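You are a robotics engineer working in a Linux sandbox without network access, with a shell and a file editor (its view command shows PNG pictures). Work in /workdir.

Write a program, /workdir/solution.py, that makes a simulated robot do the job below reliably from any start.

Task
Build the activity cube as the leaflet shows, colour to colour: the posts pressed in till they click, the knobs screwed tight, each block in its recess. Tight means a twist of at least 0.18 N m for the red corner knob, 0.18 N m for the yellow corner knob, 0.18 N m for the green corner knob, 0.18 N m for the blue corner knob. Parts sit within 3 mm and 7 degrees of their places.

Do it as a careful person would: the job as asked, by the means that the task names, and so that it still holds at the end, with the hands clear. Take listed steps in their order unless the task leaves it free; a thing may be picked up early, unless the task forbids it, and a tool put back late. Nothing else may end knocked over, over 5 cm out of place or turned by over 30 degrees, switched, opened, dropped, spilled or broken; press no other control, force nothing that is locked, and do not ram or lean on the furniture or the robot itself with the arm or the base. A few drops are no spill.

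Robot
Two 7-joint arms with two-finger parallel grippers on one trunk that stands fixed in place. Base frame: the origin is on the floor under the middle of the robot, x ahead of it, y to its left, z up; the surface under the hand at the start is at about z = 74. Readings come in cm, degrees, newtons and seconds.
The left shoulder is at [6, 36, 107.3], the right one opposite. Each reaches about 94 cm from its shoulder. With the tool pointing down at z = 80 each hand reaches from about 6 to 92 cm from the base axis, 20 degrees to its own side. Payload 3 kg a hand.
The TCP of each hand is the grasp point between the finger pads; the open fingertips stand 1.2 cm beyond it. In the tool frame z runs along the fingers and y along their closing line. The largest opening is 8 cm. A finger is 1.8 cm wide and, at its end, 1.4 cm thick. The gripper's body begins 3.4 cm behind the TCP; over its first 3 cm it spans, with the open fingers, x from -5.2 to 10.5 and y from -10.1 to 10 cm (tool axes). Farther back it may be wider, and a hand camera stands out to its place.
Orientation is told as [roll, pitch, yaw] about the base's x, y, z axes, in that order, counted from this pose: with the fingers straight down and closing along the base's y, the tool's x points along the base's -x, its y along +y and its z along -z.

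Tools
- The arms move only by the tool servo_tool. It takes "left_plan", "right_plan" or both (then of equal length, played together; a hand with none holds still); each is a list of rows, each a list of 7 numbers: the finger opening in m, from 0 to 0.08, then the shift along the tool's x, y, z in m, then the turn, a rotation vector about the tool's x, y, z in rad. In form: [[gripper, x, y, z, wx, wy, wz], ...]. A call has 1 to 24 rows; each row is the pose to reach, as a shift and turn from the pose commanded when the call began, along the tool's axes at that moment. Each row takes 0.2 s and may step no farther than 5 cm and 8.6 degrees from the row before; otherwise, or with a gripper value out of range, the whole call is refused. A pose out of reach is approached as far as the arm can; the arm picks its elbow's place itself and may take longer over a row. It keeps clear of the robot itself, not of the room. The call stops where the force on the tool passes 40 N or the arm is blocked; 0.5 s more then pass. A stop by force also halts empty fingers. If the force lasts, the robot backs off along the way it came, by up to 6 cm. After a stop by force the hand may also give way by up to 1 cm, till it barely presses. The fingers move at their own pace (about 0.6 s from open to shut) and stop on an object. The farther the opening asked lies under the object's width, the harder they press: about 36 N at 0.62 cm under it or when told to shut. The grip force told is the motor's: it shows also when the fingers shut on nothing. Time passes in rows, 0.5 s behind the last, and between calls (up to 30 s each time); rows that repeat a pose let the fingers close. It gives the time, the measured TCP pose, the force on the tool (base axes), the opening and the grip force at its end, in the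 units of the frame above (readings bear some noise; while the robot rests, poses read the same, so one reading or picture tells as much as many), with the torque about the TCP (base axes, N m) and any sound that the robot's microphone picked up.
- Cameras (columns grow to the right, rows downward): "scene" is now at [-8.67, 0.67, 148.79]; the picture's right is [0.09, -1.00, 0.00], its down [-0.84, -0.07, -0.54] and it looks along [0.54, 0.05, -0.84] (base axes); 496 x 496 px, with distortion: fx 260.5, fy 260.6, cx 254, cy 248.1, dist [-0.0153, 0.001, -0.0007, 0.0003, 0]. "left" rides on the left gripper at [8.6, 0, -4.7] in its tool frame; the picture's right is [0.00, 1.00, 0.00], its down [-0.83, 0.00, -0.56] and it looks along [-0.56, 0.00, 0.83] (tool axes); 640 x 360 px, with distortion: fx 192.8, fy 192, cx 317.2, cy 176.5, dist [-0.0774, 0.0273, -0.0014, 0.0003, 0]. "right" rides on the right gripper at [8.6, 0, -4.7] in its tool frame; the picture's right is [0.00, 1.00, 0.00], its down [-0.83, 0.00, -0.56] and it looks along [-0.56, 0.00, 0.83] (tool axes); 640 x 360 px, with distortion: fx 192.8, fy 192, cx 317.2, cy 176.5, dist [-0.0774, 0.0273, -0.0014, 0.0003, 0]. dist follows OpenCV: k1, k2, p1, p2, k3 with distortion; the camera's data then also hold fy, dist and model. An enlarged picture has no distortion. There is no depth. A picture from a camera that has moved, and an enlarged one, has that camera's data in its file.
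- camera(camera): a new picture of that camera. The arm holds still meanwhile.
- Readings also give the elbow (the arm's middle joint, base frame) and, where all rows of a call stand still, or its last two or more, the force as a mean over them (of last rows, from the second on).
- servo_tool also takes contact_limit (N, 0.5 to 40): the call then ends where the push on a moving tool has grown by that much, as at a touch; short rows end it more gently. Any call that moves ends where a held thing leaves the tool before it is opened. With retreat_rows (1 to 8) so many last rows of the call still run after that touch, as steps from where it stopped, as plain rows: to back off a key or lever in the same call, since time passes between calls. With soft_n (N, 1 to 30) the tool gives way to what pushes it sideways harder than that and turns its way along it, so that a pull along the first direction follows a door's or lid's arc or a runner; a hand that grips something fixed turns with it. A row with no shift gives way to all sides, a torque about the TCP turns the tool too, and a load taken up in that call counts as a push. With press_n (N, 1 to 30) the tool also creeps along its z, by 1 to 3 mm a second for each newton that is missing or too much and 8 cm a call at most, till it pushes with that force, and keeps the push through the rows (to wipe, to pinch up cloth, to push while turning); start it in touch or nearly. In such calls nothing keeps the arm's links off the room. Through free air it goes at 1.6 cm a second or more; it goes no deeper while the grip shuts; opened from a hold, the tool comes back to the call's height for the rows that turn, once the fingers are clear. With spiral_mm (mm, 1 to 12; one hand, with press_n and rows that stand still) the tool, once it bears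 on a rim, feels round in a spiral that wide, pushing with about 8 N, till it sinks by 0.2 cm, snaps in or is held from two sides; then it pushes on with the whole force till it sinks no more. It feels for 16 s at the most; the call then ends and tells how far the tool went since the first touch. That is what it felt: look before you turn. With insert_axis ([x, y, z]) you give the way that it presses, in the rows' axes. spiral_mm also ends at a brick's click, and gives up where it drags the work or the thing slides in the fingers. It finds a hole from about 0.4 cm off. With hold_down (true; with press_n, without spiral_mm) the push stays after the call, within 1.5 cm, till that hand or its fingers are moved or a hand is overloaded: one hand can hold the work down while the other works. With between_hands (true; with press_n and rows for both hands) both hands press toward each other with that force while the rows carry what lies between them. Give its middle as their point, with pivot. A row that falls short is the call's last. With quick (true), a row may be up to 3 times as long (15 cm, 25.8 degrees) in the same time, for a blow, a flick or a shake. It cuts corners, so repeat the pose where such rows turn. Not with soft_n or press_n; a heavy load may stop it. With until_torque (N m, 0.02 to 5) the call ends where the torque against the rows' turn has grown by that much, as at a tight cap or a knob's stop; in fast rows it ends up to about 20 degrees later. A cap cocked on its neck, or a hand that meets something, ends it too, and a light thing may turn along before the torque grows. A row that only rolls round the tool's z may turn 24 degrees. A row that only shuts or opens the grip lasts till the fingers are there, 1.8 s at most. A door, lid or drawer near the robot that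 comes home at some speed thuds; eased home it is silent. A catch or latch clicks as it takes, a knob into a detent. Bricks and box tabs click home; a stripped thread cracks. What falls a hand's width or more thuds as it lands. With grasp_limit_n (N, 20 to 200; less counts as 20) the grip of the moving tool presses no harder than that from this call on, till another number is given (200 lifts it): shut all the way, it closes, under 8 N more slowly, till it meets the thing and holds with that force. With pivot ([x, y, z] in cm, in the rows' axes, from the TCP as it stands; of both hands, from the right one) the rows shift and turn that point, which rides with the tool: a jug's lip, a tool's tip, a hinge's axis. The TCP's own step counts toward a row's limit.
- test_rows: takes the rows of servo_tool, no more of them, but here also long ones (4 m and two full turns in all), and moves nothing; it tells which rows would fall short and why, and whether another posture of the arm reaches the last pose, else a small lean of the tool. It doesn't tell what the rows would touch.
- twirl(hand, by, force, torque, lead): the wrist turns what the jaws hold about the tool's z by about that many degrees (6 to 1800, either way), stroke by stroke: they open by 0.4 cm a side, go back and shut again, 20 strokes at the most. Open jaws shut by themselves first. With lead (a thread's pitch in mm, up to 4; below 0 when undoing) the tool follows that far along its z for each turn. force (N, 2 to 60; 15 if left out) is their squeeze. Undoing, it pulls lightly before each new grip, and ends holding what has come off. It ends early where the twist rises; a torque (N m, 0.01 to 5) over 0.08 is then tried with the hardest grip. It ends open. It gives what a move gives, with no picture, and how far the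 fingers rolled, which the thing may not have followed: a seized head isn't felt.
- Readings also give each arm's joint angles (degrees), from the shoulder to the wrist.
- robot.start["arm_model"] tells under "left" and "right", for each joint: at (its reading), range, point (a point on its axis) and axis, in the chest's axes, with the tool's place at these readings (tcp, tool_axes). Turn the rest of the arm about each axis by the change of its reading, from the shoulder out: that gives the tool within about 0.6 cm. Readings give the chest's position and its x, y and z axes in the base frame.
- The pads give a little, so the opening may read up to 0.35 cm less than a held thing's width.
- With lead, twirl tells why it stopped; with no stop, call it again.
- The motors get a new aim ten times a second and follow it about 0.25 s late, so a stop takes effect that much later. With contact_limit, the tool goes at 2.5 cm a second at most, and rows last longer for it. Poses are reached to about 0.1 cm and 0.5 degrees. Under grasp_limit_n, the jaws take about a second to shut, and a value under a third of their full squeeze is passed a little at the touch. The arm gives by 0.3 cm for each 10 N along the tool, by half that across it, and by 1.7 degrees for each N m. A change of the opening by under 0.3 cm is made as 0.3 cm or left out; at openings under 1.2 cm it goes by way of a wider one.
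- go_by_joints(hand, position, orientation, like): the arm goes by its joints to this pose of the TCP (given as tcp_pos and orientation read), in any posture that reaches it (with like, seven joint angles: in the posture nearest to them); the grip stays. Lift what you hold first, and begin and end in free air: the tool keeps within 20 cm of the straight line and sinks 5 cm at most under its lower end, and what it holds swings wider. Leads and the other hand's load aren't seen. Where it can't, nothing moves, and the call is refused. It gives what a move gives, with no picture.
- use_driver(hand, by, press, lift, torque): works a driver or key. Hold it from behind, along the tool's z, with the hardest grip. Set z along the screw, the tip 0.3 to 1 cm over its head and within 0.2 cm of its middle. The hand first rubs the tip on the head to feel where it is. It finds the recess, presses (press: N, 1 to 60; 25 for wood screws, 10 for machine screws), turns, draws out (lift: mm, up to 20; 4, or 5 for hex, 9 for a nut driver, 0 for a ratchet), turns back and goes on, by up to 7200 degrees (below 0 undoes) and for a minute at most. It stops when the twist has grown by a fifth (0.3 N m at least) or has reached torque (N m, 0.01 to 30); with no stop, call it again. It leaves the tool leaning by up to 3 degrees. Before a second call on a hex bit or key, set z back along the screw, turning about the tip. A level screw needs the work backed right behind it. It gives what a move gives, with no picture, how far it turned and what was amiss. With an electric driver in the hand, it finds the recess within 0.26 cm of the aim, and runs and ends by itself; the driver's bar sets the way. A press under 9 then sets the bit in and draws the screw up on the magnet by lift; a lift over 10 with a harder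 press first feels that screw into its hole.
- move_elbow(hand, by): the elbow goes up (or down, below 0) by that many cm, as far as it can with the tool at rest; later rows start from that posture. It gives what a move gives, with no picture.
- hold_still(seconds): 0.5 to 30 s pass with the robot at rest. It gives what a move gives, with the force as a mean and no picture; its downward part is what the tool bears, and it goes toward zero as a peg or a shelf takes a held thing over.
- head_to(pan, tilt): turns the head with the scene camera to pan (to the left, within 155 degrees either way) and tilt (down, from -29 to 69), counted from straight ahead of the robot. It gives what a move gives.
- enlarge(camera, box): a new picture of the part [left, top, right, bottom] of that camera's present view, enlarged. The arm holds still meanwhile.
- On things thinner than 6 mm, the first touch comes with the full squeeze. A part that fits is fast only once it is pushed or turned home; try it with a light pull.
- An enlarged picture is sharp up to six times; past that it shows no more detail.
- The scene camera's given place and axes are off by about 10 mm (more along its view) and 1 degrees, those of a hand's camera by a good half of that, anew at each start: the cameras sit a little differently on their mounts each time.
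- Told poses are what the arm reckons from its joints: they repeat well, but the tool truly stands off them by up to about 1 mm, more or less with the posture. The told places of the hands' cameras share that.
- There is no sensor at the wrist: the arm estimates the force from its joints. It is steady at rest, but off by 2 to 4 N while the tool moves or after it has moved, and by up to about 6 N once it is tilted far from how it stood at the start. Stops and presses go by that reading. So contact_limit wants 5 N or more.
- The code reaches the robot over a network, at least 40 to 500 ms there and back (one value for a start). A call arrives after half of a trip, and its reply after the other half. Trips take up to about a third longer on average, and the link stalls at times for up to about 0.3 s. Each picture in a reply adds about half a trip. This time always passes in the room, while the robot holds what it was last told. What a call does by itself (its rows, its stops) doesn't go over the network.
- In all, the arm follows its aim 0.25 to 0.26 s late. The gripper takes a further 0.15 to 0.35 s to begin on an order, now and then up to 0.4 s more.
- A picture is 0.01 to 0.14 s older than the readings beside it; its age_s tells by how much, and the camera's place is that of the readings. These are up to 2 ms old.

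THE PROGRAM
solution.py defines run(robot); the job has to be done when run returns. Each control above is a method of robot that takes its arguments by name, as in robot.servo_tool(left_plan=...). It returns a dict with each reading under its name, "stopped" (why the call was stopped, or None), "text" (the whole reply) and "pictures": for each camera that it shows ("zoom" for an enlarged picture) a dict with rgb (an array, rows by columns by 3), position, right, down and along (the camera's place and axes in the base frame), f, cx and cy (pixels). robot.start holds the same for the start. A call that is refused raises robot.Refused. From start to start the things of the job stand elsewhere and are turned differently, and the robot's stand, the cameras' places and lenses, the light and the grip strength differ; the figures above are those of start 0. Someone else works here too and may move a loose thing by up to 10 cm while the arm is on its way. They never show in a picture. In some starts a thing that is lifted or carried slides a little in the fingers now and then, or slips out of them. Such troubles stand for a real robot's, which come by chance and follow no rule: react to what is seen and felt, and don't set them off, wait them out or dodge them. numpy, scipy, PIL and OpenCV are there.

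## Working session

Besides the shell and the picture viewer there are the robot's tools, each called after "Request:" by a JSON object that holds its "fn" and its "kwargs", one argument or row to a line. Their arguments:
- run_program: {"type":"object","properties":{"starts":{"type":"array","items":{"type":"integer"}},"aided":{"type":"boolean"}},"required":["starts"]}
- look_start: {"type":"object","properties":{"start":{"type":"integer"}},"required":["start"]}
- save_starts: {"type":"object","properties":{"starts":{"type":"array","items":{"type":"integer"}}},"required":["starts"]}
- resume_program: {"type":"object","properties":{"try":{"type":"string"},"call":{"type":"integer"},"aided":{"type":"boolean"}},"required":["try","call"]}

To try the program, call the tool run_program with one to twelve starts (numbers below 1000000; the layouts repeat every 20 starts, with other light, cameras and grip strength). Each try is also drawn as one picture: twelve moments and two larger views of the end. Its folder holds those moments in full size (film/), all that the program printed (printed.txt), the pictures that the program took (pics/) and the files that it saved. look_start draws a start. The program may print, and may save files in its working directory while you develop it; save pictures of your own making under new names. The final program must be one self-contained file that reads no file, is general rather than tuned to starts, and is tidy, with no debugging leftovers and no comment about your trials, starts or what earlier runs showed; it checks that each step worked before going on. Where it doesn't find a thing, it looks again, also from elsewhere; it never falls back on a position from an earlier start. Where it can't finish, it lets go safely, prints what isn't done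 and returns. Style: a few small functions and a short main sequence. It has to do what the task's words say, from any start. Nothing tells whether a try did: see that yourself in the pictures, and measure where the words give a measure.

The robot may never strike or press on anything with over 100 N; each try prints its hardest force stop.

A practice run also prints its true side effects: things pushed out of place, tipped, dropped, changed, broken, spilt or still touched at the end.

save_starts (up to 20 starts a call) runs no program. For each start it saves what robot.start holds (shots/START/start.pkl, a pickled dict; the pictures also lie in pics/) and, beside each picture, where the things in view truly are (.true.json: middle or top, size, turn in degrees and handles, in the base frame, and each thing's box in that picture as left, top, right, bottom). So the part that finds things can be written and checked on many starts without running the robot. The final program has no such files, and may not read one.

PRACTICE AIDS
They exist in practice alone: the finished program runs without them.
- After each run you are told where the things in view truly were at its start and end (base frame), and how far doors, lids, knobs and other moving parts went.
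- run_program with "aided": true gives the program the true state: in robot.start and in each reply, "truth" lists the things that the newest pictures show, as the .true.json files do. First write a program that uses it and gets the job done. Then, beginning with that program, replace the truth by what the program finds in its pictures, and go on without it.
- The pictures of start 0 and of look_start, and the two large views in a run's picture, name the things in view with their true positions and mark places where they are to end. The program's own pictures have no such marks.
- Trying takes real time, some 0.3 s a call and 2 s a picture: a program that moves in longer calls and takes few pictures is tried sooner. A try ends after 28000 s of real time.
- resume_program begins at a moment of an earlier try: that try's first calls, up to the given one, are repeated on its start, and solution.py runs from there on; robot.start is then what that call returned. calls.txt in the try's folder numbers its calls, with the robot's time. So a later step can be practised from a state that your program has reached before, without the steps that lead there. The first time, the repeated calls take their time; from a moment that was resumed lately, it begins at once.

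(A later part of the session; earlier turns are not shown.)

Request:
{"fn": "run_program", "kwargs": {
  "starts": [25,26,27,28,29,30,31,32,33,34,35,36]
}}

```text
start 25: the program ran to its end; ended at 543 s after 359 calls; force stops 0; side effects: none; picture: runs/059_start25/film.png
truly, at the start (base frame, cm): cube base middle [59.0, 11.3, 75.0], turned -90.0 degrees; orange sun panel middle [60.8, -10.5, 78.6], turned -90.0 degrees; purple star panel middle [48.4, -10.4, 78.6], turned -90.0 degrees; teal raindrop panel middle [67.0, -10.5, 78.6], turned -90.0 degrees; pink heart panel middle [54.6, -10.5, 78.6], turned -90.0 degrees; cube lid middle [61.5, 37.8, 76.4], turned -90.0 degrees; red round block middle [47.6, 34.9, 75.9], turned -90.0 degrees; blue square block middle [47.6, 46.5, 75.9], turned -90.0 degrees; green triangle block middle [47.3, 41.2, 75.9], turned -60.0 degrees; yellow hexagon block middle [47.6, 29.1, 75.9], turned -90.0 degrees; red corner post middle [54.5, -21.0, 80.4], turned -90.0 degrees; red corner knob middle [60.7, -26.8, 75.4], turned -135.0 degrees; yellow corner post middle [66.9, -21.0, 80.4], turned -90.0 degrees; yellow corner knob middle [48.3, -26.7, 75.4], turned -135.0 degrees; green corner post middle [48.3, -20.9, 80.4], turned -90.0 degrees; green corner knob middle [66.9, -26.8, 75.4], turned -135.0 degrees
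truly, at the end (base frame, cm): cube base middle [54.5, 11.4, 75.0], turned -90.0 degrees; orange sun panel middle [47.7, 11.4, 80.2], turned -90.0 degrees; purple star panel middle [54.6, 4.5, 80.2], turned 180.0 degrees; teal raindrop panel middle [61.3, 11.3, 80.2], turned -90.0 degrees; pink heart panel middle [54.5, 18.1, 80.2], turned -180.0 degrees; cube lid middle [61.5, 37.8, 76.4], turned -90.0 degrees; red round block middle [47.6, 34.9, 75.9], turned -90.0 degrees; blue square block middle [47.6, 46.5, 75.9], turned -90.0 degrees; green triangle block middle [47.3, 41.2, 75.9], turned -60.0 degrees; yellow hexagon block middle [47.6, 29.1, 75.9], turned -90.0 degrees; red corner post middle [47.7, 18.2, 80.9], turned -90.0 degrees; red corner knob middle [60.8, -26.8, 75.4], turned -135.0 degrees; yellow corner post middle [47.7, 4.6, 80.9], turned -90.0 degrees; yellow corner knob middle [48.4, -26.7, 75.4], turned -135.0 degrees; green corner post middle [61.3, 4.6, 80.9], turned -90.0 degrees; green corner knob middle [67.0, -26.9, 75.4], turned -135.0 degrees
purple panel -1
  installed
cpu 24

start 26: the program ran to its end; ended at 1175 s after 530 calls; force stops 0; side effects: none; picture: runs/059_start26/film.png
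truly, at the start (base frame, cm): cube base middle [59.5, 0.6, 75.0], turned -84.0 degrees; orange sun panel middle [61.0, -24.8, 78.6], turned -90.0 degrees; purple star panel middle [48.6, -24.8, 78.6], turned -90.0 degrees; teal raindrop panel middle [67.2, -24.8, 78.6], turned -90.0 degrees; pink heart panel middle [54.8, -24.8, 78.6], turned -90.0 degrees; cube lid middle [61.5, 27.5, 76.4], turned -89.0 degrees; red round block middle [47.6, 24.3, 75.9], turned -89.0 degrees; blue square block middle [47.4, 35.9, 75.9], turned -89.0 degrees; green triangle block middle [47.2, 30.5, 75.9], turned -59.0 degrees; yellow hexagon block middle [47.7, 18.5, 75.9], turned -89.0 degrees; red corner post middle [54.8, -35.3, 80.4], turned -90.0 degrees; red corner knob middle [61.0, -41.1, 75.4], turned -135.0 degrees; yellow corner post middle [67.2, -35.3, 80.4], turned -90.0 degrees; yellow corner knob middle [48.6, -41.1, 75.4], turned -135.0 degrees; green corner post middle [48.6, -35.3, 80.4], turned -90.0 degrees; green corner knob middle [67.2, -41.1, 75.4], turned -135.0 degrees
truly, at the end (base frame, cm): cube base middle [59.4, 0.6, 75.0], turned -84.0 degrees; orange sun panel middle [37.8, -35.6, 77.0], turned -99.0 degrees; purple star panel middle [60.1, -6.2, 80.2], turned -174.0 degrees; teal raindrop panel middle [66.2, 1.2, 80.2], turned -84.0 degrees; pink heart panel middle [58.8, 7.3, 80.2], turned -174.0 degrees; cube lid middle [61.5, 27.5, 76.4], turned -89.0 degrees; red round block middle [47.6, 24.3, 75.9], turned -89.0 degrees; blue square block middle [47.4, 35.9, 75.9], turned -89.0 degrees; green triangle block middle [47.2, 30.5, 75.9], turned -59.0 degrees; yellow hexagon block middle [47.7, 18.5, 75.9], turned -89.0 degrees; red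 corner post middle [52.0, 6.7, 80.9], turned -85.0 degrees; red corner knob middle [46.6, -44.9, 75.4], turned -128.0 degrees; yellow corner post middle [53.3, -6.9, 80.9], turned -84.0 degrees; yellow corner knob middle [34.3, -46.4, 75.4], turned -128.0 degrees; green corner post middle [66.9, -5.5, 80.9], turned -84.0 degrees; green corner knob middle [52.8, -44.1, 75.4], turned -128.0 degrees
orange panel -1
  #0 [-3.  10.9 77.3] sl 0 0.9
   slide [-17.4  -4.7]
  #1 [-19.4   6.5  77.3] sl 1 0.8
   slide [-1.8 -6.8]
  #2 [-19.1   2.7  77.3] sl 1 0.7
   slide [-2.1 -2.1]
  #3 [-19.4   2.   77.3] sl 11 0.7
   slide [-1.  -1.7]
  #4 [-19.4   1.   77.2] sl 8 0.8
   slide [-1.1 -1.1]
  #5 [-19.5   0.5  77.1] sl 8 0.9
   slide [-1.4 -0.4]
  #6 [-19.6   0.4  77.1] sl 8 0.8
   slide [-1.5 -0. ]
  #7 [-20.    0.3  77.1] sl 8 0.9
   slide [-1.  -0.3]
  #8 [-20.    0.1  77. ] sl 7 0.9
   slide [-0.9 -0.5]
  #9 [-20.1  -0.2  77. ] sl 7 0.8
   slide [-1. -0.]
END orange panel it cannot be stood up
cpu 220

start 27: the program ran to its end; ended at 1444 s after 634 calls; force stops 0; side effects: none; picture: runs/059_start27/film.png
truly, at the start (base frame, cm): cube base middle [60.6, 3.3, 75.0], turned -66.0 degrees; orange sun panel middle [64.6, -21.3, 78.6], turned -90.0 degrees; purple star panel middle [52.2, -21.3, 78.6], turned -90.0 degrees; teal raindrop panel middle [70.8, -21.3, 78.6], turned -90.0 degrees; pink heart panel middle [58.4, -21.3, 78.6], turned -90.0 degrees; cube lid middle [64.9, 30.7, 76.4], turned -92.0 degrees; red round block middle [50.9, 28.1, 75.9], turned -92.0 degrees; blue square block middle [51.2, 39.7, 75.9], turned -92.0 degrees; green triangle block middle [50.8, 34.4, 75.9], turned -62.0 degrees; yellow hexagon block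 middle [50.7, 22.3, 75.9], turned -92.0 degrees; red corner post middle [58.4, -31.8, 80.4], turned -90.0 degrees; red corner knob middle [64.6, -37.6, 75.4], turned -135.0 degrees; yellow corner post middle [70.8, -31.8, 80.4], turned -90.0 degrees; yellow corner knob middle [52.2, -37.6, 75.4], turned -135.0 degrees; green corner post middle [52.2, -31.8, 80.4], turned -90.0 degrees; green corner knob middle [70.8, -37.6, 75.4], turned -135.0 degrees
truly, at the end (base frame, cm): cube base middle [60.5, 3.3, 75.0], turned -65.0 degrees; orange sun panel middle [40.5, -33.4, 76.9], turned -26.0 degrees; purple star panel middle [63.3, -2.9, 80.2], turned -155.0 degrees; teal raindrop panel middle [66.6, 6.2, 80.2], turned -65.0 degrees; pink heart panel middle [57.6, 9.4, 80.2], turned -155.0 degrees; cube lid middle [64.9, 30.7, 76.4], turned -92.0 degrees; red round block middle [50.9, 28.1, 75.9], turned -92.0 degrees; blue square block middle [51.2, 39.7, 75.9], turned -92.0 degrees; green triangle block middle [50.8, 34.4, 75.9], turned -62.0 degrees; yellow hexagon block middle [50.7, 22.3, 75.9], turned -92.0 degrees; red corner post middle [51.5, 6.6, 80.9], turned -65.0 degrees; red corner knob middle [48.2, -41.2, 75.4], turned -127.0 degrees; yellow corner post middle [57.2, -5.7, 80.9], turned -65.0 degrees; yellow corner knob middle [35.8, -43.0, 75.4], turned -127.0 degrees; green corner post middle [69.5, 0.0, 80.9], turned -65.0 degrees; green corner knob middle [54.3, -40.4, 75.4], turned -127.0 degrees
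purple panel -1
  #0 [-15.8   9.1  75.4] sl 12 0.8
   slide [-5. -0.]
  #1 [-20.1   9.1  74.3] sl 0 0.7
   slide [  0. -35.]
  #2 [-20.1 -25.8  74.3] sl 0 0.8
   askew 0.0
  installed
orange panel -1
  #3 [-1.9 10.8 77.3] sl 0 0.7
   slide [-18.4  -4.9]
  #4 [-19.6   6.1  77.3] sl 1 0.8
   slide [-1.7 -6.3]
  #5 [-19.8   1.4  77.3] sl 9 0.8
   slide [-0.4 -1.4]
  #6 [-19.8   0.2  77.1] sl 8 0.8
   slide [-0.7 -1.3]
  #7 [-20.   -0.8  77. ] sl 7 0.8
   slide [-1.5 -0. ]
  #8 [-20.7  -0.9  77. ] sl 7 0.9
   slide [-0.7 -0.7]
  #9 [-20.8  -1.2  77. ] sl 7 0.9
   slide [-0.7 -0.7]
  #10 [-20.9  -1.5  76.9] sl 7 0.8
   askew 50.0
1312 purple panel Setback: the fingers did not close on it
  #11 [-16.4  -1.3  76.9] sl 7 0.8
   slide [-5. -0.]
  #12 [-19.9  -1.5  76.9] sl 7 0.8
   slide [-1.5 -0. ]
END orange panel it cannot be stood up
cpu 290

start 28: the program ran to its end; ended at 703 s after 402 calls; force stops 0; side effects: none; picture: runs/059_start28/film.png
truly, at the start (base frame, cm): cube base middle [62.4, 8.0, 75.0], turned -95.0 degrees; orange sun panel middle [64.6, -14.2, 78.6], turned -90.0 degrees; purple star panel middle [52.2, -14.2, 78.6], turned -90.0 degrees; teal raindrop panel middle [70.8, -14.2, 78.6], turned -90.0 degrees; pink heart panel middle [58.4, -14.2, 78.6], turned -90.0 degrees; cube lid middle [64.6, 34.8, 76.4], turned -93.0 degrees; red round block middle [50.5, 32.5, 75.9], turned -93.0 degrees; blue square block middle [51.1, 44.1, 75.9], turned -93.0 degrees; green triangle block middle [50.6, 38.8, 75.9], turned -63.0 degrees; yellow hexagon block middle [50.3, 26.7, 75.9], turned -93.0 degrees; red corner post middle [58.4, -24.7, 80.4], turned -90.0 degrees; red corner knob middle [64.6, -30.5, 75.4], turned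 -135.0 degrees; yellow corner post middle [70.8, -24.7, 80.4], turned -90.0 degrees; yellow corner knob middle [52.2, -30.5, 75.4], turned -135.0 degrees; green corner post middle [52.2, -24.7, 80.4], turned -90.0 degrees; green corner knob middle [70.8, -30.5, 75.4], turned -135.0 degrees
truly, at the end (base frame, cm): cube base middle [57.7, 8.3, 75.0], turned -95.0 degrees; orange sun panel middle [51.0, 8.9, 80.2], turned -95.0 degrees; purple star panel middle [57.1, 1.5, 80.2], turned 175.0 degrees; teal raindrop panel middle [64.6, 7.8, 80.2], turned -95.0 degrees; pink heart panel middle [58.2, 15.0, 80.2], turned -5.0 degrees; cube lid middle [64.6, 34.8, 76.4], turned -93.0 degrees; red round block middle [50.5, 32.5, 75.9], turned -93.0 degrees; blue square block middle [51.1, 44.1, 75.9], turned -93.0 degrees; green triangle block middle [50.6, 38.8, 75.9], turned -63.0 degrees; yellow hexagon block middle [50.3, 26.7, 75.9], turned -93.0 degrees; red corner post middle [51.5, 15.6, 80.9], turned -95.0 degrees; red corner knob middle [64.4, -30.5, 75.4], turned -135.0 degrees; yellow corner post middle [50.4, 2.1, 80.9], turned -95.0 degrees; yellow corner knob middle [52.0, -30.6, 75.4], turned -135.0 degrees; green corner post middle [63.9, 0.9, 80.9], turned -95.0 degrees; green corner knob middle [70.6, -30.5, 75.4], turned -135.0 degrees
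pink panel 1
  #0 [-0.6 10.2 79.7] sl 63 0.8
   askew 0.0
  installed
cpu 53

start 29: the program ran to its end; ended at 1036 s after 482 calls; force stops 0; side effects: none; picture: runs/059_start29/film.png
truly, at the start (base frame, cm): cube base middle [65.7, 5.2, 75.0], turned -90.0 degrees; orange sun panel middle [68.1, -17.8, 78.6], turned -90.0 degrees; purple star panel middle [55.7, -17.8, 78.6], turned -90.0 degrees; teal raindrop panel middle [74.3, -17.7, 78.6], turned -90.0 degrees; pink heart panel middle [61.9, -17.8, 78.6], turned -90.0 degrees; cube lid middle [68.3, 31.2, 76.4], turned -89.0 degrees; red round block middle [54.4, 28.1, 75.9], turned -89.0 degrees; blue square block middle [54.3, 39.7, 75.9], turned -89.0 degrees; green triangle block middle [54.1, 34.4, 75.9], turned -59.0 degrees; yellow hexagon block middle [54.5, 22.3, 75.9], turned -89.0 degrees; red corner post middle [61.9, -28.3, 80.4], turned -90.0 degrees; red corner knob middle [68.1, -34.1, 75.4], turned -135.0 degrees; yellow corner post middle [74.3, -28.2, 80.4], turned -90.0 degrees; yellow corner knob middle [55.7, -34.1, 75.4], turned -135.0 degrees; green corner post middle [55.7, -28.3, 80.4], turned -90.0 degrees; green corner knob middle [74.3, -34.0, 75.4], turned -135.0 degrees
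truly, at the end (base frame, cm): cube base middle [60.0, 5.4, 75.0], turned -90.0 degrees; orange sun panel middle [53.3, 5.4, 80.2], turned -90.0 degrees; purple star panel middle [59.9, -1.5, 80.2], turned 180.0 degrees; teal raindrop panel middle [66.9, 5.4, 80.2], turned -90.0 degrees; pink heart panel middle [60.1, 12.1, 80.2], turned 180.0 degrees; cube lid middle [68.3, 31.2, 76.4], turned -89.0 degrees; red round block middle [54.4, 28.1, 75.9], turned -89.0 degrees; blue square block middle [54.3, 39.7, 75.9], turned -89.0 degrees; green triangle block middle [54.1, 34.4, 75.9], turned -59.0 degrees; yellow hexagon block middle [54.5, 22.3, 75.9], turned -89.0 degrees; red corner post middle [53.3, 12.2, 80.9], turned -90.0 degrees; red corner knob middle [68.0, -34.0, 75.4], turned -135.0 degrees; yellow corner post middle [53.2, -1.4, 80.9], turned -90.0 degrees; yellow corner knob middle [55.6, -34.1, 75.4], turned -135.0 degrees; green corner post middle [66.8, -1.5, 80.9], turned -90.0 degrees; green corner knob middle [74.2, -34.0, 75.4], turned -135.0 degrees
purple panel -1
  #0 [-15.8  10.7  75.3] sl 14 0.8
   slide [-4.8 -1.3]
  #1 [-19.5   9.7  74.3] sl 0 0.8
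   slide [  0.  -35.5]
  #2 [-19.4 -25.6  74.3] sl 0 0.7
   askew 0.0
  installed
orange panel 1
   (slip)
  installed
cpu 120

start 30: the program ran to its end; ended at 869 s after 450 calls; force stops 0; side effects: none; picture: runs/059_start30/film.png
truly, at the start (base frame, cm): cube base middle [62.5, 0.7, 75.0], turned -90.0 degrees; orange sun panel middle [64.5, -21.3, 78.6], turned -90.0 degrees; purple star panel middle [52.1, -21.3, 78.6], turned -90.0 degrees; teal raindrop panel middle [70.7, -21.3, 78.6], turned -90.0 degrees; pink heart panel middle [58.3, -21.3, 78.6], turned -90.0 degrees; cube lid middle [65.0, 27.2, 76.4], turned -90.0 degrees; red round block middle [51.1, 24.3, 75.9], turned -90.0 degrees; blue square block middle [51.1, 35.9, 75.9], turned -90.0 degrees; green triangle block middle [50.9, 30.6, 75.9], turned -60.0 degrees; yellow hexagon block middle [51.1, 18.5, 75.9], turned -90.0 degrees; red corner post middle [58.3, -31.8, 80.4], turned -90.0 degrees; red corner knob middle [64.5, -37.6, 75.4], turned -135.0 degrees; yellow corner post middle [70.7, -31.8, 80.4], turned -90.0 degrees; yellow corner knob middle [52.1, -37.6, 75.4], turned -135.0 degrees; green corner post middle [52.1, -31.8, 80.4], turned -90.0 degrees; green corner knob middle [70.7, -37.6, 75.4], turned -135.0 degrees
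truly, at the end (base frame, cm): cube base middle [62.6, 0.7, 75.0], turned -89.0 degrees; orange sun panel middle [55.9, 0.6, 80.2], turned -89.0 degrees; purple star panel middle [62.7, -6.2, 80.2], turned -179.0 degrees; teal raindrop panel middle [69.5, 0.9, 80.2], turned -89.0 degrees; pink heart panel middle [62.4, 7.4, 80.2], turned -179.0 degrees; cube lid middle [65.0, 27.2, 76.4], turned -90.0 degrees; red round block middle [51.1, 24.3, 75.9], turned -90.0 degrees; blue square block middle [51.1, 35.9, 75.9], turned -90.0 degrees; green triangle block middle [50.9, 30.6, 75.9], turned -60.0 degrees; yellow hexagon block middle [51.1, 18.5, 75.9], turned -90.0 degrees; red corner post middle [55.7, 7.4, 80.9], turned -89.0 degrees; red corner knob middle [64.5, -37.6, 75.4], turned -135.0 degrees; yellow corner post middle [55.9, -6.2, 80.9], turned -89.0 degrees; yellow corner knob middle [52.1, -37.6, 75.4], turned -135.0 degrees; green corner post middle [69.5, -6.0, 80.9], turned -89.0 degrees; green corner knob middle [70.7, -37.6, 75.4], turned -135.0 degrees
357 teal panel Setback: it slipped out of the fingers
purple panel -1
  #0 [-16.5  11.1  75.2] sl 11 0.9
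   slide [-4.5 -0. ]
  #1 [-20.2  11.4  74.3] sl 1 0.7
   slide [  0. -37.]
  #2 [-20.4 -25.4  74.3] sl 0 0.8
   askew 0.0
  installed
cpu 107

start 31: the program ran to its end; ended at 1415 s after 660 calls; force stops 0; side effects: none; picture: runs/059_start31/film.png
truly, at the start (base frame, cm): cube base middle [66.1, 5.0, 75.0], turned -91.0 degrees; orange sun panel middle [68.1, -17.8, 78.6], turned -90.0 degrees; purple star panel middle [55.7, -17.8, 78.6], turned -90.0 degrees; teal raindrop panel middle [74.3, -17.7, 78.6], turned -90.0 degrees; pink heart panel middle [61.9, -17.8, 78.6], turned -90.0 degrees; cube lid middle [68.6, 30.8, 76.4], turned -90.0 degrees; red round block middle [54.7, 27.9, 75.9], turned -90.0 degrees; blue square block middle [54.7, 39.5, 75.9], turned -90.0 degrees; green triangle block middle [54.4, 34.1, 75.9], turned -60.0 degrees; yellow hexagon block middle [54.7, 22.1, 75.9], turned -90.0 degrees; red corner post middle [61.9, -28.3, 80.4], turned -90.0 degrees; red corner knob middle [68.1, -34.1, 75.4], turned -135.0 degrees; yellow corner post middle [74.3, -28.2, 80.4], turned -90.0 degrees; yellow corner knob middle [55.7, -34.1, 75.4], turned -135.0 degrees; green corner post middle [55.7, -28.3, 80.4], turned -90.0 degrees; green corner knob middle [74.3, -34.0, 75.4], turned -135.0 degrees
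truly, at the end (base frame, cm): cube base middle [60.1, 5.1, 75.0], turned -91.0 degrees; orange sun panel middle [53.3, 5.1, 80.2], turned 89.0 degrees; purple star panel middle [59.9, -1.7, 80.2], turned 179.0 degrees; teal raindrop panel middle [66.9, 5.1, 80.2], turned -91.0 degrees; pink heart panel middle [60.2, 11.9, 80.2], turned 179.0 degrees; cube lid middle [68.6, 30.8, 76.4], turned -90.0 degrees; red round block middle [54.7, 27.9, 75.9], turned -90.0 degrees; blue square block middle [54.7, 39.5, 75.9], turned -90.0 degrees; green triangle block middle [54.4, 34.1, 75.9], turned -60.0 degrees; yellow hexagon block middle [54.7, 22.1, 75.9], turned -90.0 degrees; red corner post middle [53.4, 12.0, 80.9], turned -91.0 degrees; red corner knob middle [54.5, -29.9, 75.4], turned -113.0 degrees; yellow corner post middle [53.2, -1.6, 80.9], turned -91.0 degrees; yellow corner knob middle [43.1, -35.0, 75.4], turned -113.0 degrees; green corner post middle [66.8, -1.8, 80.9], turned -91.0 degrees; green corner knob middle [60.5, -28.1, 75.4], turned -113.0 degrees
purple panel 1
  #0 [-5.6  9.8 77.3] sl 0 0.7
   slide [-15.  -4.]
  #1 [-14.    7.9  75.9] sl 23 0.7
   slide [-6. -0.]
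  #2 [-19.4   7.9  74.3] sl 0 0.7
   slide [  0.  -33.5]
  #3 [-19.5 -25.5  74.3] sl 0 0.7
   askew 15.0
  installed
orange panel -1
  #4 [-3.8 11.3 77.3] sl 0 0.8
   slide [-17.5  -0. ]
  #5 [-20.4  11.8  77.2] sl 0 0.8
   slide [-1.  -3.9]
  #6 [-21.    8.8  77.2] sl 0 0.8
   slide [ 0.  -8.5]
  #7 [-20.1   2.   77.2] sl 13 0.8
   slide [-1.3 -4.8]
  #8 [-19.5  -1.4  76.9] sl 7 0.9
   askew 50.0
  installed
cpu 234

start 32: the program ran to its end; ended at 1141 s after 523 calls; force stops 0; side effects: wj sun panel is still touched; picture: runs/059_start32/film.png
truly, at the start (base frame, cm): cube base middle [51.9, -2.8, 75.0], turned -90.0 degrees; orange sun panel middle [53.9, -24.8, 78.6], turned -90.0 degrees; purple star panel middle [41.5, -24.8, 78.6], turned -90.0 degrees; teal raindrop panel middle [60.1, -24.8, 78.6], turned -90.0 degrees; pink heart panel middle [47.7, -24.8, 78.6], turned -90.0 degrees; cube lid middle [54.4, 23.7, 76.4], turned -90.0 degrees; red round block middle [40.5, 20.8, 75.9], turned -90.0 degrees; blue square block middle [40.5, 32.4, 75.9], turned -90.0 degrees; green triangle block middle [40.3, 27.1, 75.9], turned -60.0 degrees; yellow hexagon block middle [40.5, 15.0, 75.9], turned -90.0 degrees; red corner post middle [47.7, -35.3, 80.4], turned -90.0 degrees; red corner knob middle [53.9, -41.1, 75.4], turned -135.0 degrees; yellow corner post middle [60.1, -35.3, 80.4], turned -90.0 degrees; yellow corner knob middle [41.5, -41.1, 75.4], turned -135.0 degrees; green corner post middle [41.5, -35.3, 80.4], turned -90.0 degrees; green corner knob middle [60.1, -41.1, 75.4], turned -135.0 degrees
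truly, at the end (base frame, cm): cube base middle [51.9, -2.8, 75.0], turned -90.0 degrees; orange sun panel middle [34.6, -28.2, 77.3], turned -96.0 degrees; purple star panel middle [51.9, -9.6, 80.2], turned 180.0 degrees; teal raindrop panel middle [58.7, -2.9, 80.2], turned -90.0 degrees; pink heart panel middle [52.0, 4.0, 80.2], turned 180.0 degrees; cube lid middle [54.4, 23.7, 76.4], turned -90.0 degrees; red round block middle [40.5, 20.8, 75.9], turned -90.0 degrees; blue square block middle [40.5, 32.4, 75.9], turned -90.0 degrees; green triangle block middle [40.3, 27.1, 75.9], turned -60.0 degrees; yellow hexagon block middle [40.5, 15.0, 75.9], turned -90.0 degrees; red corner post middle [45.1, 4.0, 80.9], turned -89.0 degrees; red corner knob middle [40.5, -40.3, 75.4], turned -131.0 degrees; yellow corner post middle [45.0, -9.6, 80.9], turned -90.0 degrees; yellow corner knob middle [28.1, -41.3, 75.4], turned -131.0 degrees; green corner post middle [58.6, -9.6, 80.9], turned -90.0 degrees; green corner knob middle [46.7, -39.9, 75.4], turned -131.0 degrees
120 blue post Setback: it slipped out of the fingers
188 green post Setback: it slipped out of the fingers
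teal panel 1
  #0 [14.3  9.4 76.3] sl 23 0.8
   slide [ 5.5 -9.5]
513 pink panel Setback: it is no longer where it was
  #1 [14.2  9.7 75.5] sl 18 0.7
   slide [  6.  -22.2]
  #2 [ 20.5 -11.6  74.3] sl 0 0.6
   slide [ -8.  -13.9]
  #3 [ 12.6 -25.3  74.3] sl 0 0.7
   askew 0.0
  installed
orange panel -1
  #4 [-3.4  9.7 77.2] sl 1 0.8
   slide [-18.  -0.]
END orange panel it is not to be seen
cpu 163

start 33: the program ran to its end; ended at 901 s after 444 calls; force stops 0; side effects: none; picture: runs/059_start33/film.png
truly, at the start (base frame, cm): cube base middle [61.5, 8.9, 75.0], turned -96.0 degrees; orange sun panel middle [64.6, -14.2, 78.6], turned -90.0 degrees; purple star panel middle [52.2, -14.2, 78.6], turned -90.0 degrees; teal raindrop panel middle [70.8, -14.2, 78.6], turned -90.0 degrees; pink heart panel middle [58.4, -14.2, 78.6], turned -90.0 degrees; cube lid middle [64.7, 35.6, 76.4], turned -88.0 degrees; red round block middle [50.8, 32.3, 75.9], turned -88.0 degrees; blue square block middle [50.5, 43.9, 75.9], turned -88.0 degrees; green triangle block middle [50.4, 38.6, 75.9], turned -58.0 degrees; yellow hexagon block middle [51.0, 26.5, 75.9], turned -88.0 degrees; red corner post middle [58.4, -24.7, 80.4], turned -90.0 degrees; red corner knob middle [64.6, -30.5, 75.4], turned -135.0 degrees; yellow corner post middle [70.8, -24.7, 80.4], turned -90.0 degrees; yellow corner knob middle [52.2, -30.5, 75.4], turned -135.0 degrees; green corner post middle [52.2, -24.7, 80.4], turned -90.0 degrees; green corner knob middle [70.8, -30.5, 75.4], turned -135.0 degrees
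truly, at the end (base frame, cm): cube base middle [56.7, 9.2, 75.0], turned -96.0 degrees; orange sun panel middle [49.9, 9.9, 80.2], turned -96.0 degrees; purple star panel middle [55.9, 2.5, 80.2], turned 174.0 degrees; teal raindrop panel middle [63.5, 8.6, 80.2], turned -96.0 degrees; pink heart panel middle [57.4, 16.0, 80.2], turned 174.0 degrees; cube lid middle [64.7, 35.6, 76.4], turned -88.0 degrees; red round block middle [50.8, 32.3, 75.9], turned -88.0 degrees; blue square block middle [50.5, 43.9, 75.9], turned -88.0 degrees; green triangle block middle [50.4, 38.6, 75.9], turned -58.0 degrees; yellow hexagon block middle [51.0, 26.5, 75.9], turned -88.0 degrees; red corner post middle [50.7, 16.7, 80.9], turned -96.0 degrees; red corner knob middle [64.5, -30.5, 75.4], turned -135.0 degrees; yellow corner post middle [49.3, 3.2, 80.9], turned -96.0 degrees; yellow corner knob middle [52.1, -30.5, 75.4], turned -135.0 degrees; green corner post middle [62.8, 1.8, 80.9], turned -96.0 degrees; green corner knob middle [70.7, -30.5, 75.4], turned -135.0 degrees
purple panel -1
  #0 [-15.2   9.9  75.4] sl 15 0.9
   slide [-4.8 -1.3]
  #1 [-19.4   8.9  74.3] sl 0 0.7
   slide [  0.  -34.5]
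  #2 [-19.3 -25.6  74.3] sl 0 0.7
   askew 0.0
  installed
cpu 90

start 34: the program ran to its end; ended at 548 s after 308 calls; force stops 0; side effects: none; picture: runs/059_start34/film.png
truly, at the start (base frame, cm): cube base middle [59.0, 4.3, 75.0], turned -90.0 degrees; orange sun panel middle [61.0, -17.8, 78.6], turned -90.0 degrees; purple star panel middle [48.6, -17.8, 78.6], turned -90.0 degrees; teal raindrop panel middle [67.2, -17.8, 78.6], turned -90.0 degrees; pink heart panel middle [54.8, -17.8, 78.6], turned -90.0 degrees; cube lid middle [61.5, 30.8, 76.4], turned -90.0 degrees; red round block middle [47.6, 27.9, 75.9], turned -90.0 degrees; blue square block middle [47.6, 39.5, 75.9], turned -90.0 degrees; green triangle block middle [47.3, 34.1, 75.9], turned -60.0 degrees; yellow hexagon block middle [47.6, 22.1, 75.9], turned -90.0 degrees; red corner post middle [54.8, -28.3, 80.4], turned -90.0 degrees; red corner knob middle [61.0, -34.1, 75.4], turned -135.0 degrees; yellow corner post middle [67.2, -28.3, 80.4], turned -90.0 degrees; yellow corner knob middle [48.6, -34.1, 75.4], turned -135.0 degrees; green corner post middle [48.6, -28.3, 80.4], turned -90.0 degrees; green corner knob middle [67.2, -34.1, 75.4], turned -135.0 degrees
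truly, at the end (base frame, cm): cube base middle [59.0, 4.3, 75.0], turned -90.0 degrees; orange sun panel middle [61.0, -17.8, 78.6], turned -90.0 degrees; purple star panel middle [42.4, -17.0, 75.4], turned -96.0 degrees; teal raindrop panel middle [65.8, 4.2, 80.2], turned -90.0 degrees; pink heart panel middle [59.0, 11.0, 80.2], turned -180.0 degrees; cube lid middle [61.5, 30.8, 76.4], turned -90.0 degrees; red round block middle [47.6, 27.9, 75.9], turned -90.0 degrees; blue square block middle [47.6, 39.5, 75.9], turned -90.0 degrees; green triangle block middle [47.3, 34.1, 75.9], turned -60.0 degrees; yellow hexagon block middle [47.6, 22.1, 75.9], turned -90.0 degrees; red corner post middle [52.2, 11.1, 80.9], turned -90.0 degrees; red corner knob middle [61.0, -34.0, 75.4], turned -135.0 degrees; yellow corner post middle [52.2, -2.5, 80.9], turned -90.0 degrees; yellow corner knob middle [48.6, -34.1, 75.4], turned -135.0 degrees; green corner post middle [65.8, -2.5, 80.9], turned -90.0 degrees; green corner knob middle [67.2, -34.0, 75.4], turned -135.0 degrees
202 yellow post Setback: it slipped out of the fingers
purple panel -1
  #0 [-15.5  11.2  75.4] sl 13 0.8
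END purple panel the place is out of reach
cpu 62

start 35: the program ran to its end; ended at 1361 s after 560 calls; force stops 0; side effects: none; picture: runs/059_start35/film.png
truly, at the start (base frame, cm): cube base middle [59.0, 11.3, 75.0], turned -90.0 degrees; orange sun panel middle [61.0, -10.7, 78.6], turned -90.0 degrees; purple star panel middle [48.6, -10.7, 78.6], turned -90.0 degrees; teal raindrop panel middle [67.2, -10.7, 78.6], turned -90.0 degrees; pink heart panel middle [54.8, -10.7, 78.6], turned -90.0 degrees; cube lid middle [61.5, 37.8, 76.4], turned -90.0 degrees; red round block middle [47.6, 34.9, 75.9], turned -90.0 degrees; blue square block middle [47.6, 46.5, 75.9], turned -90.0 degrees; green triangle block middle [47.3, 41.2, 75.9], turned -60.0 degrees; yellow hexagon block middle [47.6, 29.1, 75.9], turned -90.0 degrees; red corner post middle [54.8, -21.2, 80.4], turned -90.0 degrees; red corner knob middle [61.0, -27.0, 75.4], turned -135.0 degrees; yellow corner post middle [67.2, -21.2, 80.4], turned -90.0 degrees; yellow corner knob middle [48.6, -27.0, 75.4], turned -135.0 degrees; green corner post middle [48.6, -21.2, 80.4], turned -90.0 degrees; green corner knob middle [67.2, -27.0, 75.4], turned -135.0 degrees
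truly, at the end (base frame, cm): cube base middle [54.4, 11.3, 75.0], turned -90.0 degrees; orange sun panel middle [36.8, -22.7, 77.0], turned -93.0 degrees; purple star panel middle [54.3, 4.5, 80.2], turned 180.0 degrees; teal raindrop panel middle [61.2, 11.3, 80.2], turned -90.0 degrees; pink heart panel middle [54.5, 18.2, 80.2], turned 180.0 degrees; cube lid middle [61.5, 37.8, 76.4], turned -90.0 degrees; red round block middle [47.6, 34.9, 75.9], turned -90.0 degrees; blue square block middle [47.6, 46.5, 75.9], turned -90.0 degrees; green triangle block middle [47.3, 41.2, 75.9], turned -60.0 degrees; yellow hexagon block middle [47.6, 29.1, 75.9], turned -90.0 degrees; red corner post middle [47.6, 18.2, 80.9], turned -90.0 degrees; red corner knob middle [45.4, -31.7, 75.4], turned -127.0 degrees; yellow corner post middle [47.5, 4.6, 80.9], turned -91.0 degrees; yellow corner knob middle [33.0, -33.4, 75.4], turned -127.0 degrees; green corner post middle [61.1, 4.5, 80.9], turned -90.0 degrees; green corner knob middle [51.6, -30.9, 75.4], turned -128.0 degrees
373 pink panel Setback: it slipped out of the fingers
orange panel -1
  #0 [-1.7 11.4 77.3] sl 0 0.6
   slide [-18.5  -0. ]
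  #1 [-19.6  11.4  77.3] sl 3 0.6
   slide [-1.9 -7.2]
  #2 [-21.    4.9  77.3] sl 3 0.6
   slide [ 0. -2.]
  #3 [-20.9   3.1  77.1] sl 8 0.8
   slide [ 0. -1.]
  #4 [-20.8   2.5  77. ] sl 8 0.8
   slide [-0.5 -0.9]
  #5 [-21.1   1.8  77. ] sl 7 0.8
   slide [ 0. -1.]
  #6 [-21.    1.1  77. ] sl 7 0.8
   slide [-0.5 -0.9]
  #7 [-21.3   0.5  77. ] sl 7 0.8
   slide [ 0. -1.]
  #8 [-21.2  -0.2  77. ] sl 7 0.8
   slide [ 0. -1.]
  #9 [-21.2  -0.8  77. ] sl 7 0.8
   slide [ 0. -1.]
END orange panel it cannot be stood up
cpu 217

start 36: the program ran to its end; ended at 1320 s after 597 calls; force stops 0; side effects: none; picture: runs/059_start36/film.png
truly, at the start (base frame, cm): cube base middle [62.1, 1.2, 75.0], turned -93.0 degrees; orange sun panel middle [64.6, -21.3, 78.6], turned -90.0 degrees; purple star panel middle [52.2, -21.3, 78.6], turned -90.0 degrees; teal raindrop panel middle [70.8, -21.3, 78.6], turned -90.0 degrees; pink heart panel middle [58.4, -21.3, 78.6], turned -90.0 degrees; cube lid middle [65.0, 27.2, 76.4], turned -90.0 degrees; red round block middle [51.1, 24.3, 75.9], turned -90.0 degrees; blue square block middle [51.1, 35.9, 75.9], turned -90.0 degrees; green triangle block middle [50.9, 30.6, 75.9], turned -60.0 degrees; yellow hexagon block middle [51.1, 18.5, 75.9], turned -90.0 degrees; red corner post middle [58.4, -31.8, 80.4], turned -90.0 degrees; red corner knob middle [64.6, -37.6, 75.4], turned -135.0 degrees; yellow corner post middle [70.8, -31.8, 80.4], turned -90.0 degrees; yellow corner knob middle [52.2, -37.6, 75.4], turned -135.0 degrees; green corner post middle [52.2, -31.8, 80.4], turned -90.0 degrees; green corner knob middle [70.8, -37.6, 75.4], turned -135.0 degrees
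truly, at the end (base frame, cm): cube base middle [62.1, 1.2, 75.0], turned -92.0 degrees; orange sun panel middle [55.2, 1.6, 80.2], turned -92.0 degrees; purple star panel middle [61.7, -5.6, 80.2], turned 177.0 degrees; teal raindrop panel middle [68.8, 0.9, 80.2], turned -92.0 degrees; pink heart panel middle [62.2, 8.0, 80.2], turned 177.0 degrees; cube lid middle [65.0, 27.2, 76.4], turned -90.0 degrees; red round block middle [51.1, 24.3, 75.9], turned -90.0 degrees; blue square block middle [51.1, 35.9, 75.9], turned -90.0 degrees; green triangle block middle [50.9, 30.6, 75.9], turned -60.0 degrees; yellow hexagon block middle [51.1, 18.5, 75.9], turned -90.0 degrees; red corner post middle [55.6, 8.3, 80.9], turned -92.0 degrees; red corner knob middle [64.0, -36.6, 75.4], turned -123.0 degrees; yellow corner post middle [55.0, -5.3, 80.9], turned -92.0 degrees; yellow corner knob middle [51.9, -39.2, 75.4], turned -123.0 degrees; green corner post middle [68.6, -5.9, 80.9], turned -92.0 degrees; green corner knob middle [70.1, -35.3, 75.4], turned -123.0 degrees
pink panel -1
  #0 [-6.  10.8 79.7] sl 42 0.7
   askew 10.0
362 red post Setback: the fingers bumped into something
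  #1 [-5.6 10.8 79.6] sl 42 0.7
   askew 10.0
432 red post Setback: the fingers bumped into something
  #2 [-5.2 10.7 79.7] sl 42 0.8
   askew 50.0
506 red post Setback: the fingers did not close on it
  #3 [-6.8 13.1 79.7] sl 42 0.8
   askew 10.0
582 red post Setback: the fingers bumped into something
  #4 [-6.3 13.1 79.7] sl 42 0.8
   askew 10.0
660 red post Setback: the fingers bumped into something
  #5 [-5.9 13.1 79.7] sl 42 0.8
   askew 10.0
730 red post Setback: the fingers bumped into something
  #6 [-5.3 13.1 79.7] sl 42 0.8
   askew 52.0
  #7 [ -3.2 -17.6  80. ] sl 90 0.9
   askew 0.0
934 red post Setback: the fingers bumped into something
  #8 [ -3.3 -17.6  80. ] sl 90 0.9
   askew 0.0
  installed
cpu 299
```

```bash
cd /workdir
tail -12 runs/059_start34/log.txt | cut -c1-260; echo; grep -n "slide" runs/059_start32/log.txt | cut -c1-200; tail -22 runs/059_start32/log.txt | cut -c1-260
```

```text
 523   fit neighbours 832 [ 59.55 -32.16  74.4  -13.63] d [0. 0. 0. 0. 0. 0.] 0.0
 523   fit neighbours 833 [ 59.55 -32.16  74.4   -7.63] d [0. 0. 0. 0. 0. 0.] 0.0
 523   fit neighbours 834 [ 60.95 -34.14  74.4   -7.35] d [ 0.23 -0.15  0.    0.   -0.51  3.27] 0.46
 523   fit neighbours 835 [ 60.94 -34.12  74.4    1.06] d [ 0.21 -0.13  0.    0.   -0.3  11.69] 0.46
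 523   fit neighbours 836 [ 60.92 -34.14  74.4  -18.01] d [ 0.21 -0.13  0.   -0.    0.49 -4.38] 0.44
 523   fit neighbours 837 [ 60.93 -34.13  74.4   -8.72] d [ 0.2  -0.15  0.   -0.    0.5  -1.1 ] 0.46
 523   fit neighbours 838 [ 58.53 -30.15  74.4    5.11] d [-0.06  0.2   0.   -0.    0.34 15.73] 0.23
 523   fit neighbours 839 [ 58.76 -30.17  74.4  -11.81] d [ 0.17  0.22  0.   -0.    0.17 -1.19] 0.23
 523   fit neighbours 840 [ 58.66 -30.14  74.4  -10.32] d [ 0.05  0.23  0.    0.   -0.35  3.31] 0.2
 523   fit neighbours 841 [ 58.66 -30.13  74.4   -7.06] d [ 0.08  0.24  0.    0.   -0.02  0.57] 0.2
 523 =  examined [-15.5  11.2  75.4] sl 13 share 0.8 entry 0 call 285 {'orange panel': array([ 60.87, -17.79]), 'lid': array([59.42,  5.01]), 'blue knob': array([ 54.61, -34.04]), 'yellow knob': array([ 48.43, -33.98]), 'red knob': array([ 60.85, -34.06]), 'ye
 548   r servo  [41.9, -14.51, 97.43] [-0.5, 1.3, -85.6] F [1.2, -0.5, -0.2] w 8.01  

764: 492 =  slide [ 5.5  -9.53 -0.  ] hand [ 65.92 -27.71  76.9 ] [ 0.    0.34 -0.94] 52 call 284
1615: 611 =  slide [  5.95 -22.22  -0.  ] hand [ 65.62 -27.62  75.64] [ 0.    0.34 -0.94] 42 call 315
1868: 681 =  slide [ -8.   -13.86  -0.  ] hand [ 71.37 -46.96  74.58] [ 0.  0. -1.] 50 call 336
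3005:1108 =  slide [-18.  -0.  -0.] hand [ 47.53 -25.71  77.53] [ 0.  0. -1.] 50 call 511
1077   fit neighbours 2592 [ 53.4 -39.6  74.4 -23.7] d [  0.96  -0.99   0.    -0.     0.99 -16.07] 0.52
1077 =  examined [-3.4  9.7 77.2] sl 1 share 0.81 entry 4 call 483 {'blue knob': array([ 47.56, -41.23]), 'green knob': array([ 59.9 , -41.19]), 'yellow knob': array([ 41.31, -41.2 ]), 'red knob': array([ 53.7 , -41.18]), 'yellow block': array([46.11, -5.99]),
1097   r servo  [47.17, -22.47, 103.05] [0.0, 0.1, -93.9] F [-0.8, 0.5, -2.0] w 8.0  
1102   r servo  [47.18, -22.52, 103.05] [0.0, -0.2, 50.0] F [-1.5, 0.4, -0.2] w 8.0  
1105   r servo  [41.74, -60.73, 103.06] [0.0, 0.2, 89.9] F [-1.9, 1.4, 0.4] w 8.0  
1105 =  edge [ 26.88 -44.68  74.  ] [-25. -42.]
1105 =  edge [ 47.88 -62.68  74.  ] [ -4. -60.]
1108   r servo  [48.09, -27.92, 102.99] [0.1, 0.2, 49.9] F [-1.2, 0.3, -1.2] w 8.0  
1108 =  planned 25 False 0 0
1108 =  slide [-18.  -0.  -0.] hand [ 47.53 -25.71  77.53] [ 0.  0. -1.] 50 call 511
1113   r servo  [47.52, -25.71, 103.05] [0.0, -0.4, 49.8] F [-0.7, 1.5, -0.1] w 0.0  
1123 . r servo {'contact_limit': 15} [47.49, -25.8, 79.79] [-0.2, -0.1, 50.2] F [-1.8, 0.5, 0.5] w 0.0  
1124 . r servo {'contact_limit': 15} [47.49, -25.69, 79.67] [0.2, 0.2, 50.2] F [-1.0, 2.0, 0.4] w 0.0  
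1126   r servo  [47.49, -25.7, 79.67] [0.2, 0.2, 50.2] F [-1.2, 1.9, 0.6] w 0.0  
1129 . r servo {'contact_limit': 8} [47.53, -25.68, 78.81] [0.2, 0.2, 50.2] F [-0.8, 1.3, 0.1] w 0.0 stopped in row 9 (right hand): TOUCH 
1134 . r servo {'press_n': 6} [29.74, -25.64, 78.82] [0.0, -0.1, 50.2] F [4.2, 1.4, 16.5] w 0.0  
1135   r servo  [29.56, -25.63, 78.8] [0.2, 0.5, 50.3] F [2.2, 2.5, 9.4] w 0.0  
1137   r servo  [29.5, -25.64, 78.85] [0.1, 1.2, 50.0] F [-1.1, 2.2, 2.9] w 7.97  
1138   r servo  [29.5, -25.64, 78.85] [0.1, 1.2, 50.0] F [-1.3, 1.9, 2.3] w 7.97  
1139   r servo  [29.5, -25.64, 78.85] [0.1, 1.2, 50.0] F [-1.4, 1.7, 2.4] w 7.97  
1140   r servo  [29.5, -25.64, 78.85] [0.1, 1.2, 50.0] F [-1.2, 1.8, 2.6] w 7.97  
1141   r servo  [29.5, -25.64, 78.85] [0.1, 1.2, 50.0] F [-1.3, 1.9, 2.5] w 7.97  
```

```bash
cd /workdir; grep -E '^ *[0-9]+ (=|!|\.)' runs/059_start36/log.txt | sed -n '/dropped/,/^ *9[0-9][0-9] !!/p' | grep -v "contact_limit': 15" | cut -c1-230 | head -60; for r in 056_start1 057_start21 056_start12 057_start15 057_start23; do echo $r; grep -A6 -E "panel -?1" runs/$r/printed.txt | head -8; done
```

```text
 287 =  dropped pink panel call 201
 307 =  examined [-6.  10.8 79.7] sl 42 share 0.73 entry 0 call 204 {'teal panel': array([ 70.66, -21.31]), 'orange panel': array([ 64.48, -21.28]), 'blue knob': array([ 58.24, -37.54]), 'green knob': array([ 70.65, -37.62]), 'yel
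 338 =  edge [ 37.41 -40.98  74.  ] [-24.7 -42. ]
 338 =  edge [ 58.11 -59.18  74.  ] [ -4.  -60.2]
 341 =  planned 53 True 2 2
 341 =  plan askew 10.0 hand [ 53.27 -20.94  81.53] z [ 0.61  0.   -0.79] y [-0.79  0.   -0.61] op 2.2 hold [-0. -0.  7.] [-0. -0. -1.] call 222
 357 . r servo {'contact_limit': 10} [50.23, -21.0, 85.44] [-37.8, -0.2, 89.7] F [0.4, -1.7, 1.1] w 2.24  
 361 . r servo {'contact_limit': 10} [52.52, -20.89, 82.55] [-37.8, -0.2, 89.7] F [-0.5, -0.5, 2.5] w 2.34 stopped in row 15 (right hand): TOUCH 
 362 !! Setback: the fingers bumped into something
 381 =  examined [-5.6 10.8 79.6] sl 42 share 0.71 entry 1 call 228 {'teal panel': array([ 71.07, -21.37]), 'orange panel': array([ 64.83, -21.35]), 'blue knob': array([ 58.45, -37.6 ]), 'green knob': array([ 70.83, -37.64]), 'yel
 410 =  planned 53 True 2 2
 410 =  plan askew 10.0 hand [ 53.65 -21.    81.51] z [ 0.61 -0.   -0.79] y [ 0.79 -0.01  0.61] op 2.2 hold [-0. -0.  7.] [-0. -0. -1.] call 243
 428 . r servo {'contact_limit': 10} [50.6, -20.93, 85.51] [37.6, 0.1, -90.4] F [-0.5, -0.6, 1.1] w 2.21  
 431 . r servo {'contact_limit': 10} [52.96, -20.94, 82.6] [37.6, 0.1, -90.4] F [-0.1, 0.1, 3.2] w 2.31 stopped in row 15 (right hand): TOUCH 
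 432 !! Setback: the fingers bumped into something
 457 =  examined [-5.2 10.7 79.7] sl 42 share 0.8 entry 2 call 249 {'teal panel': array([ 71.52, -21.48]), 'purple panel': array([ 52.92, -21.33]), 'orange panel': array([ 65.28, -21.37]), 'blue knob': array([ 58.78, -37.6 ]), 'gr
 481 =  planned 53 True 2 2
 481 =  plan askew 50.0 hand [ 56.14 -26.    80.26] z [-0.    0.58 -0.81] y [0.37 0.75 0.54] op 4.2 hold [-0.   -5.22  4.5 ] [ 0.    0.87 -0.5 ] call 265
 496 . r servo {'contact_limit': 10} [56.21, -28.99, 84.33] [33.7, 12.5, -17.8] F [3.0, -1.7, 1.5] w 4.21  
 500 . r servo {'contact_limit': 10} [56.13, -25.96, 80.23] [33.7, 12.5, -17.8] F [1.0, -2.7, 1.1] w 4.21  
 506 !! Setback: the fingers did not close on it
 529 =  examined [-6.8 13.1 79.7] sl 42 share 0.82 entry 3 call 273 {'teal panel': array([ 69.97, -20.11]), 'orange panel': array([ 63.82, -20.17]), 'blue knob': array([ 57.92, -36.6 ]), 'green knob': array([ 70.24, -36.44]), 'yel
 558 =  planned 53 True 2 2
 558 =  plan askew 10.0 hand [ 52.48 -18.69  81.53] z [ 0.62  0.01 -0.79] y [0.79 0.01 0.62] op 2.2 hold [-0. -0.  7.] [-0. -0. -1.] call 289
 577 . r servo {'contact_limit': 10} [49.37, -18.74, 85.43] [37.9, 0.0, -89.0] F [0.5, -0.6, 0.8] w 2.16  
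 581 . r servo {'contact_limit': 10} [51.81, -18.64, 82.65] [37.9, 0.1, -89.5] F [-0.2, -1.3, 4.0] w 2.26 stopped in row 15 (right hand): TOUCH 
 582 !! Setback: the fingers bumped into something
 606 =  examined [-6.3 13.1 79.7] sl 42 share 0.75 entry 4 call 295 {'teal panel': array([ 70.54, -20.29]), 'orange panel': array([ 64.32, -20.26]), 'blue knob': array([ 58.15, -36.63]), 'green knob': array([ 70.55, -36.47]), 'yel
 638 =  planned 53 True 2 2
 638 =  plan askew 10.0 hand [ 53.03 -18.68  81.54] z [ 0.61  0.   -0.79] y [-0.79 -0.   -0.61] op 2.2 hold [-0. -0.  7.] [-0. -0. -1.] call 311
 655 . r servo {'contact_limit': 10} [49.9, -18.67, 85.47] [-37.6, 0.0, 89.9] F [0.4, -0.4, 1.2] w 2.21  
 659 . r servo {'contact_limit': 10} [52.38, -18.64, 82.63] [-37.7, 0.0, 90.3] F [-2.1, -1.1, 3.4] w 2.29 stopped in row 15 (right hand): TOUCH 
 660 !! Setback: the fingers bumped into something
 680 =  examined [-5.9 13.1 79.7] sl 42 share 0.82 entry 5 call 317 {'teal panel': array([ 70.88, -20.28]), 'orange panel': array([ 64.73, -20.32]), 'blue knob': array([ 58.54, -36.63]), 'green knob': array([ 70.84, -36.59]), 'yel
 708 =  planned 53 True 2 2
 708 =  plan askew 10.0 hand [ 53.44 -17.06  81.57] z [ 0.6  -0.17 -0.78] y [-0.79  0.03 -0.62] op 2.3 hold [0.  1.6 7. ] [-0.   -0.17 -0.98] call 332
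 725 . r servo {'contact_limit': 10} [50.41, -16.24, 85.43] [-38.2, 6.7, 82.4] F [-0.2, -0.5, 1.8] w 2.34  
 729 . r servo {'contact_limit': 10} [52.78, -16.85, 82.53] [-38.7, 6.7, 82.4] F [-2.5, -0.1, 1.4] w 2.44 stopped in row 16 (right hand): TOUCH 
 730 !! Setback: the fingers bumped into something
 749 =  examined [-5.3 13.1 79.7] sl 42 share 0.79 entry 6 call 338 {'teal panel': array([ 71.37, -20.48]), 'purple panel': array([ 52.83, -20.34]), 'orange panel': array([ 65.2 , -20.42]), 'blue knob': array([ 58.81, -36.66]), 'g
 777 =  planned 53 True 2 2
 777 =  plan askew 52.0 hand [ 56.28 -23.21  79.96] z [-0.26  0.57 -0.78] y [0.46 0.78 0.42] op 4.6 hold [-0.  -4.7  4.2] [ 0.    0.94 -0.34] call 353
 792 . r servo {'contact_limit': 10} [57.63, -26.07, 83.87] [28.7, 28.2, -15.5] F [2.7, -2.0, 1.0] w 4.68  
 796 . r servo {'contact_limit': 10} [56.28, -23.21, 79.97] [28.3, 27.6, -16.1] F [2.2, -2.4, 1.0] w 4.68  
 826 . r servo {'contact_limit': 7} [59.33, -50.52, 86.3] [0.1, -19.8, -45.1] F [0.3, 0.1, 0.9] w 0.6 stopped in row 13 (right hand): TOUCH 
 887 =  examined [ -3.2 -17.6  80. ] sl 90 share 0.86 entry 7 call 373 {'purple panel': array([ 48.51, -23.42]), 'orange panel': array([ 61.06, -27.81]), 'blue knob': array([ 57.92, -37.83]), 'green knob': array([ 69.93, -35.27]),
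 909 =  planned 53 True 2 2
 909 =  plan askew 0.0 hand [ 56.15 -47.41  84.72] z [ 0.71 -0.71  0.  ] y [-0.71 -0.71 -0.  ] op 1.8 hold [0.  4.7 7. ] [ 0.  0. -1.] call 398
 932 . r servo {'contact_limit': 10} [52.63, -44.0, 85.66] [-42.9, 89.2, 92.3] F [-1.6, -0.1, 4.3] w 1.72 stopped in row 13 (right hand): TOUCH 
 934 !! Setback: the fingers bumped into something
056_start1
purple panel 1
  #0 [-3.7  9.  77.3] sl 0 0.8
   slide [-7.5  0. ]
  #1 [-4.5  9.1 77.4] sl 0 0.7
   slide [-6.  0.]
  #2 [-4.6  9.2 77.3] sl 0 0.7
   slide [-6.  0.]
057_start21
purple panel 1
  #0 [-3.3 11.4 77.3] sl 0 0.7
   slide [-7.5  0. ]
  #1 [-8.  11.4 77.3] sl 0 0.8
   slide [-2.8 -1.1]
  #2 [-10.8  10.3  77.3] sl 0 0.8
   askew 52.0
056_start12
orange panel -1
  #0 [-3.7  9.7 77.3] sl 1 0.6
   slide [-7.5  0. ]
  #1 [-6.3  9.8 76.9] sl 34 0.4
   askew 30.0
  #2 [ -3.1 -19.5  80. ] sl 90 0.8
   askew 0.0
057_start15
orange panel -1
  #0 [-4.4 11.6 77.3] sl 0 0.6
   slide [-6.  0.]
  #1 [-8.8 12.3 77.3] sl 1 0.7
   slide [-1.5  0. ]
  #2 [-10.   12.4  77. ] sl 19 0.8
   askew 50.0
057_start23
orange panel -1
  #0 [-3.6 11.1 77.3] sl 0 0.6
   slide [-7.5  0. ]
  #1 [-9.9 11.4 77.3] sl 0 0.6
   slide [-1.5  0. ]
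  #2 [-10.6  11.4  77.3] sl 1 0.6
   askew 52.0
```

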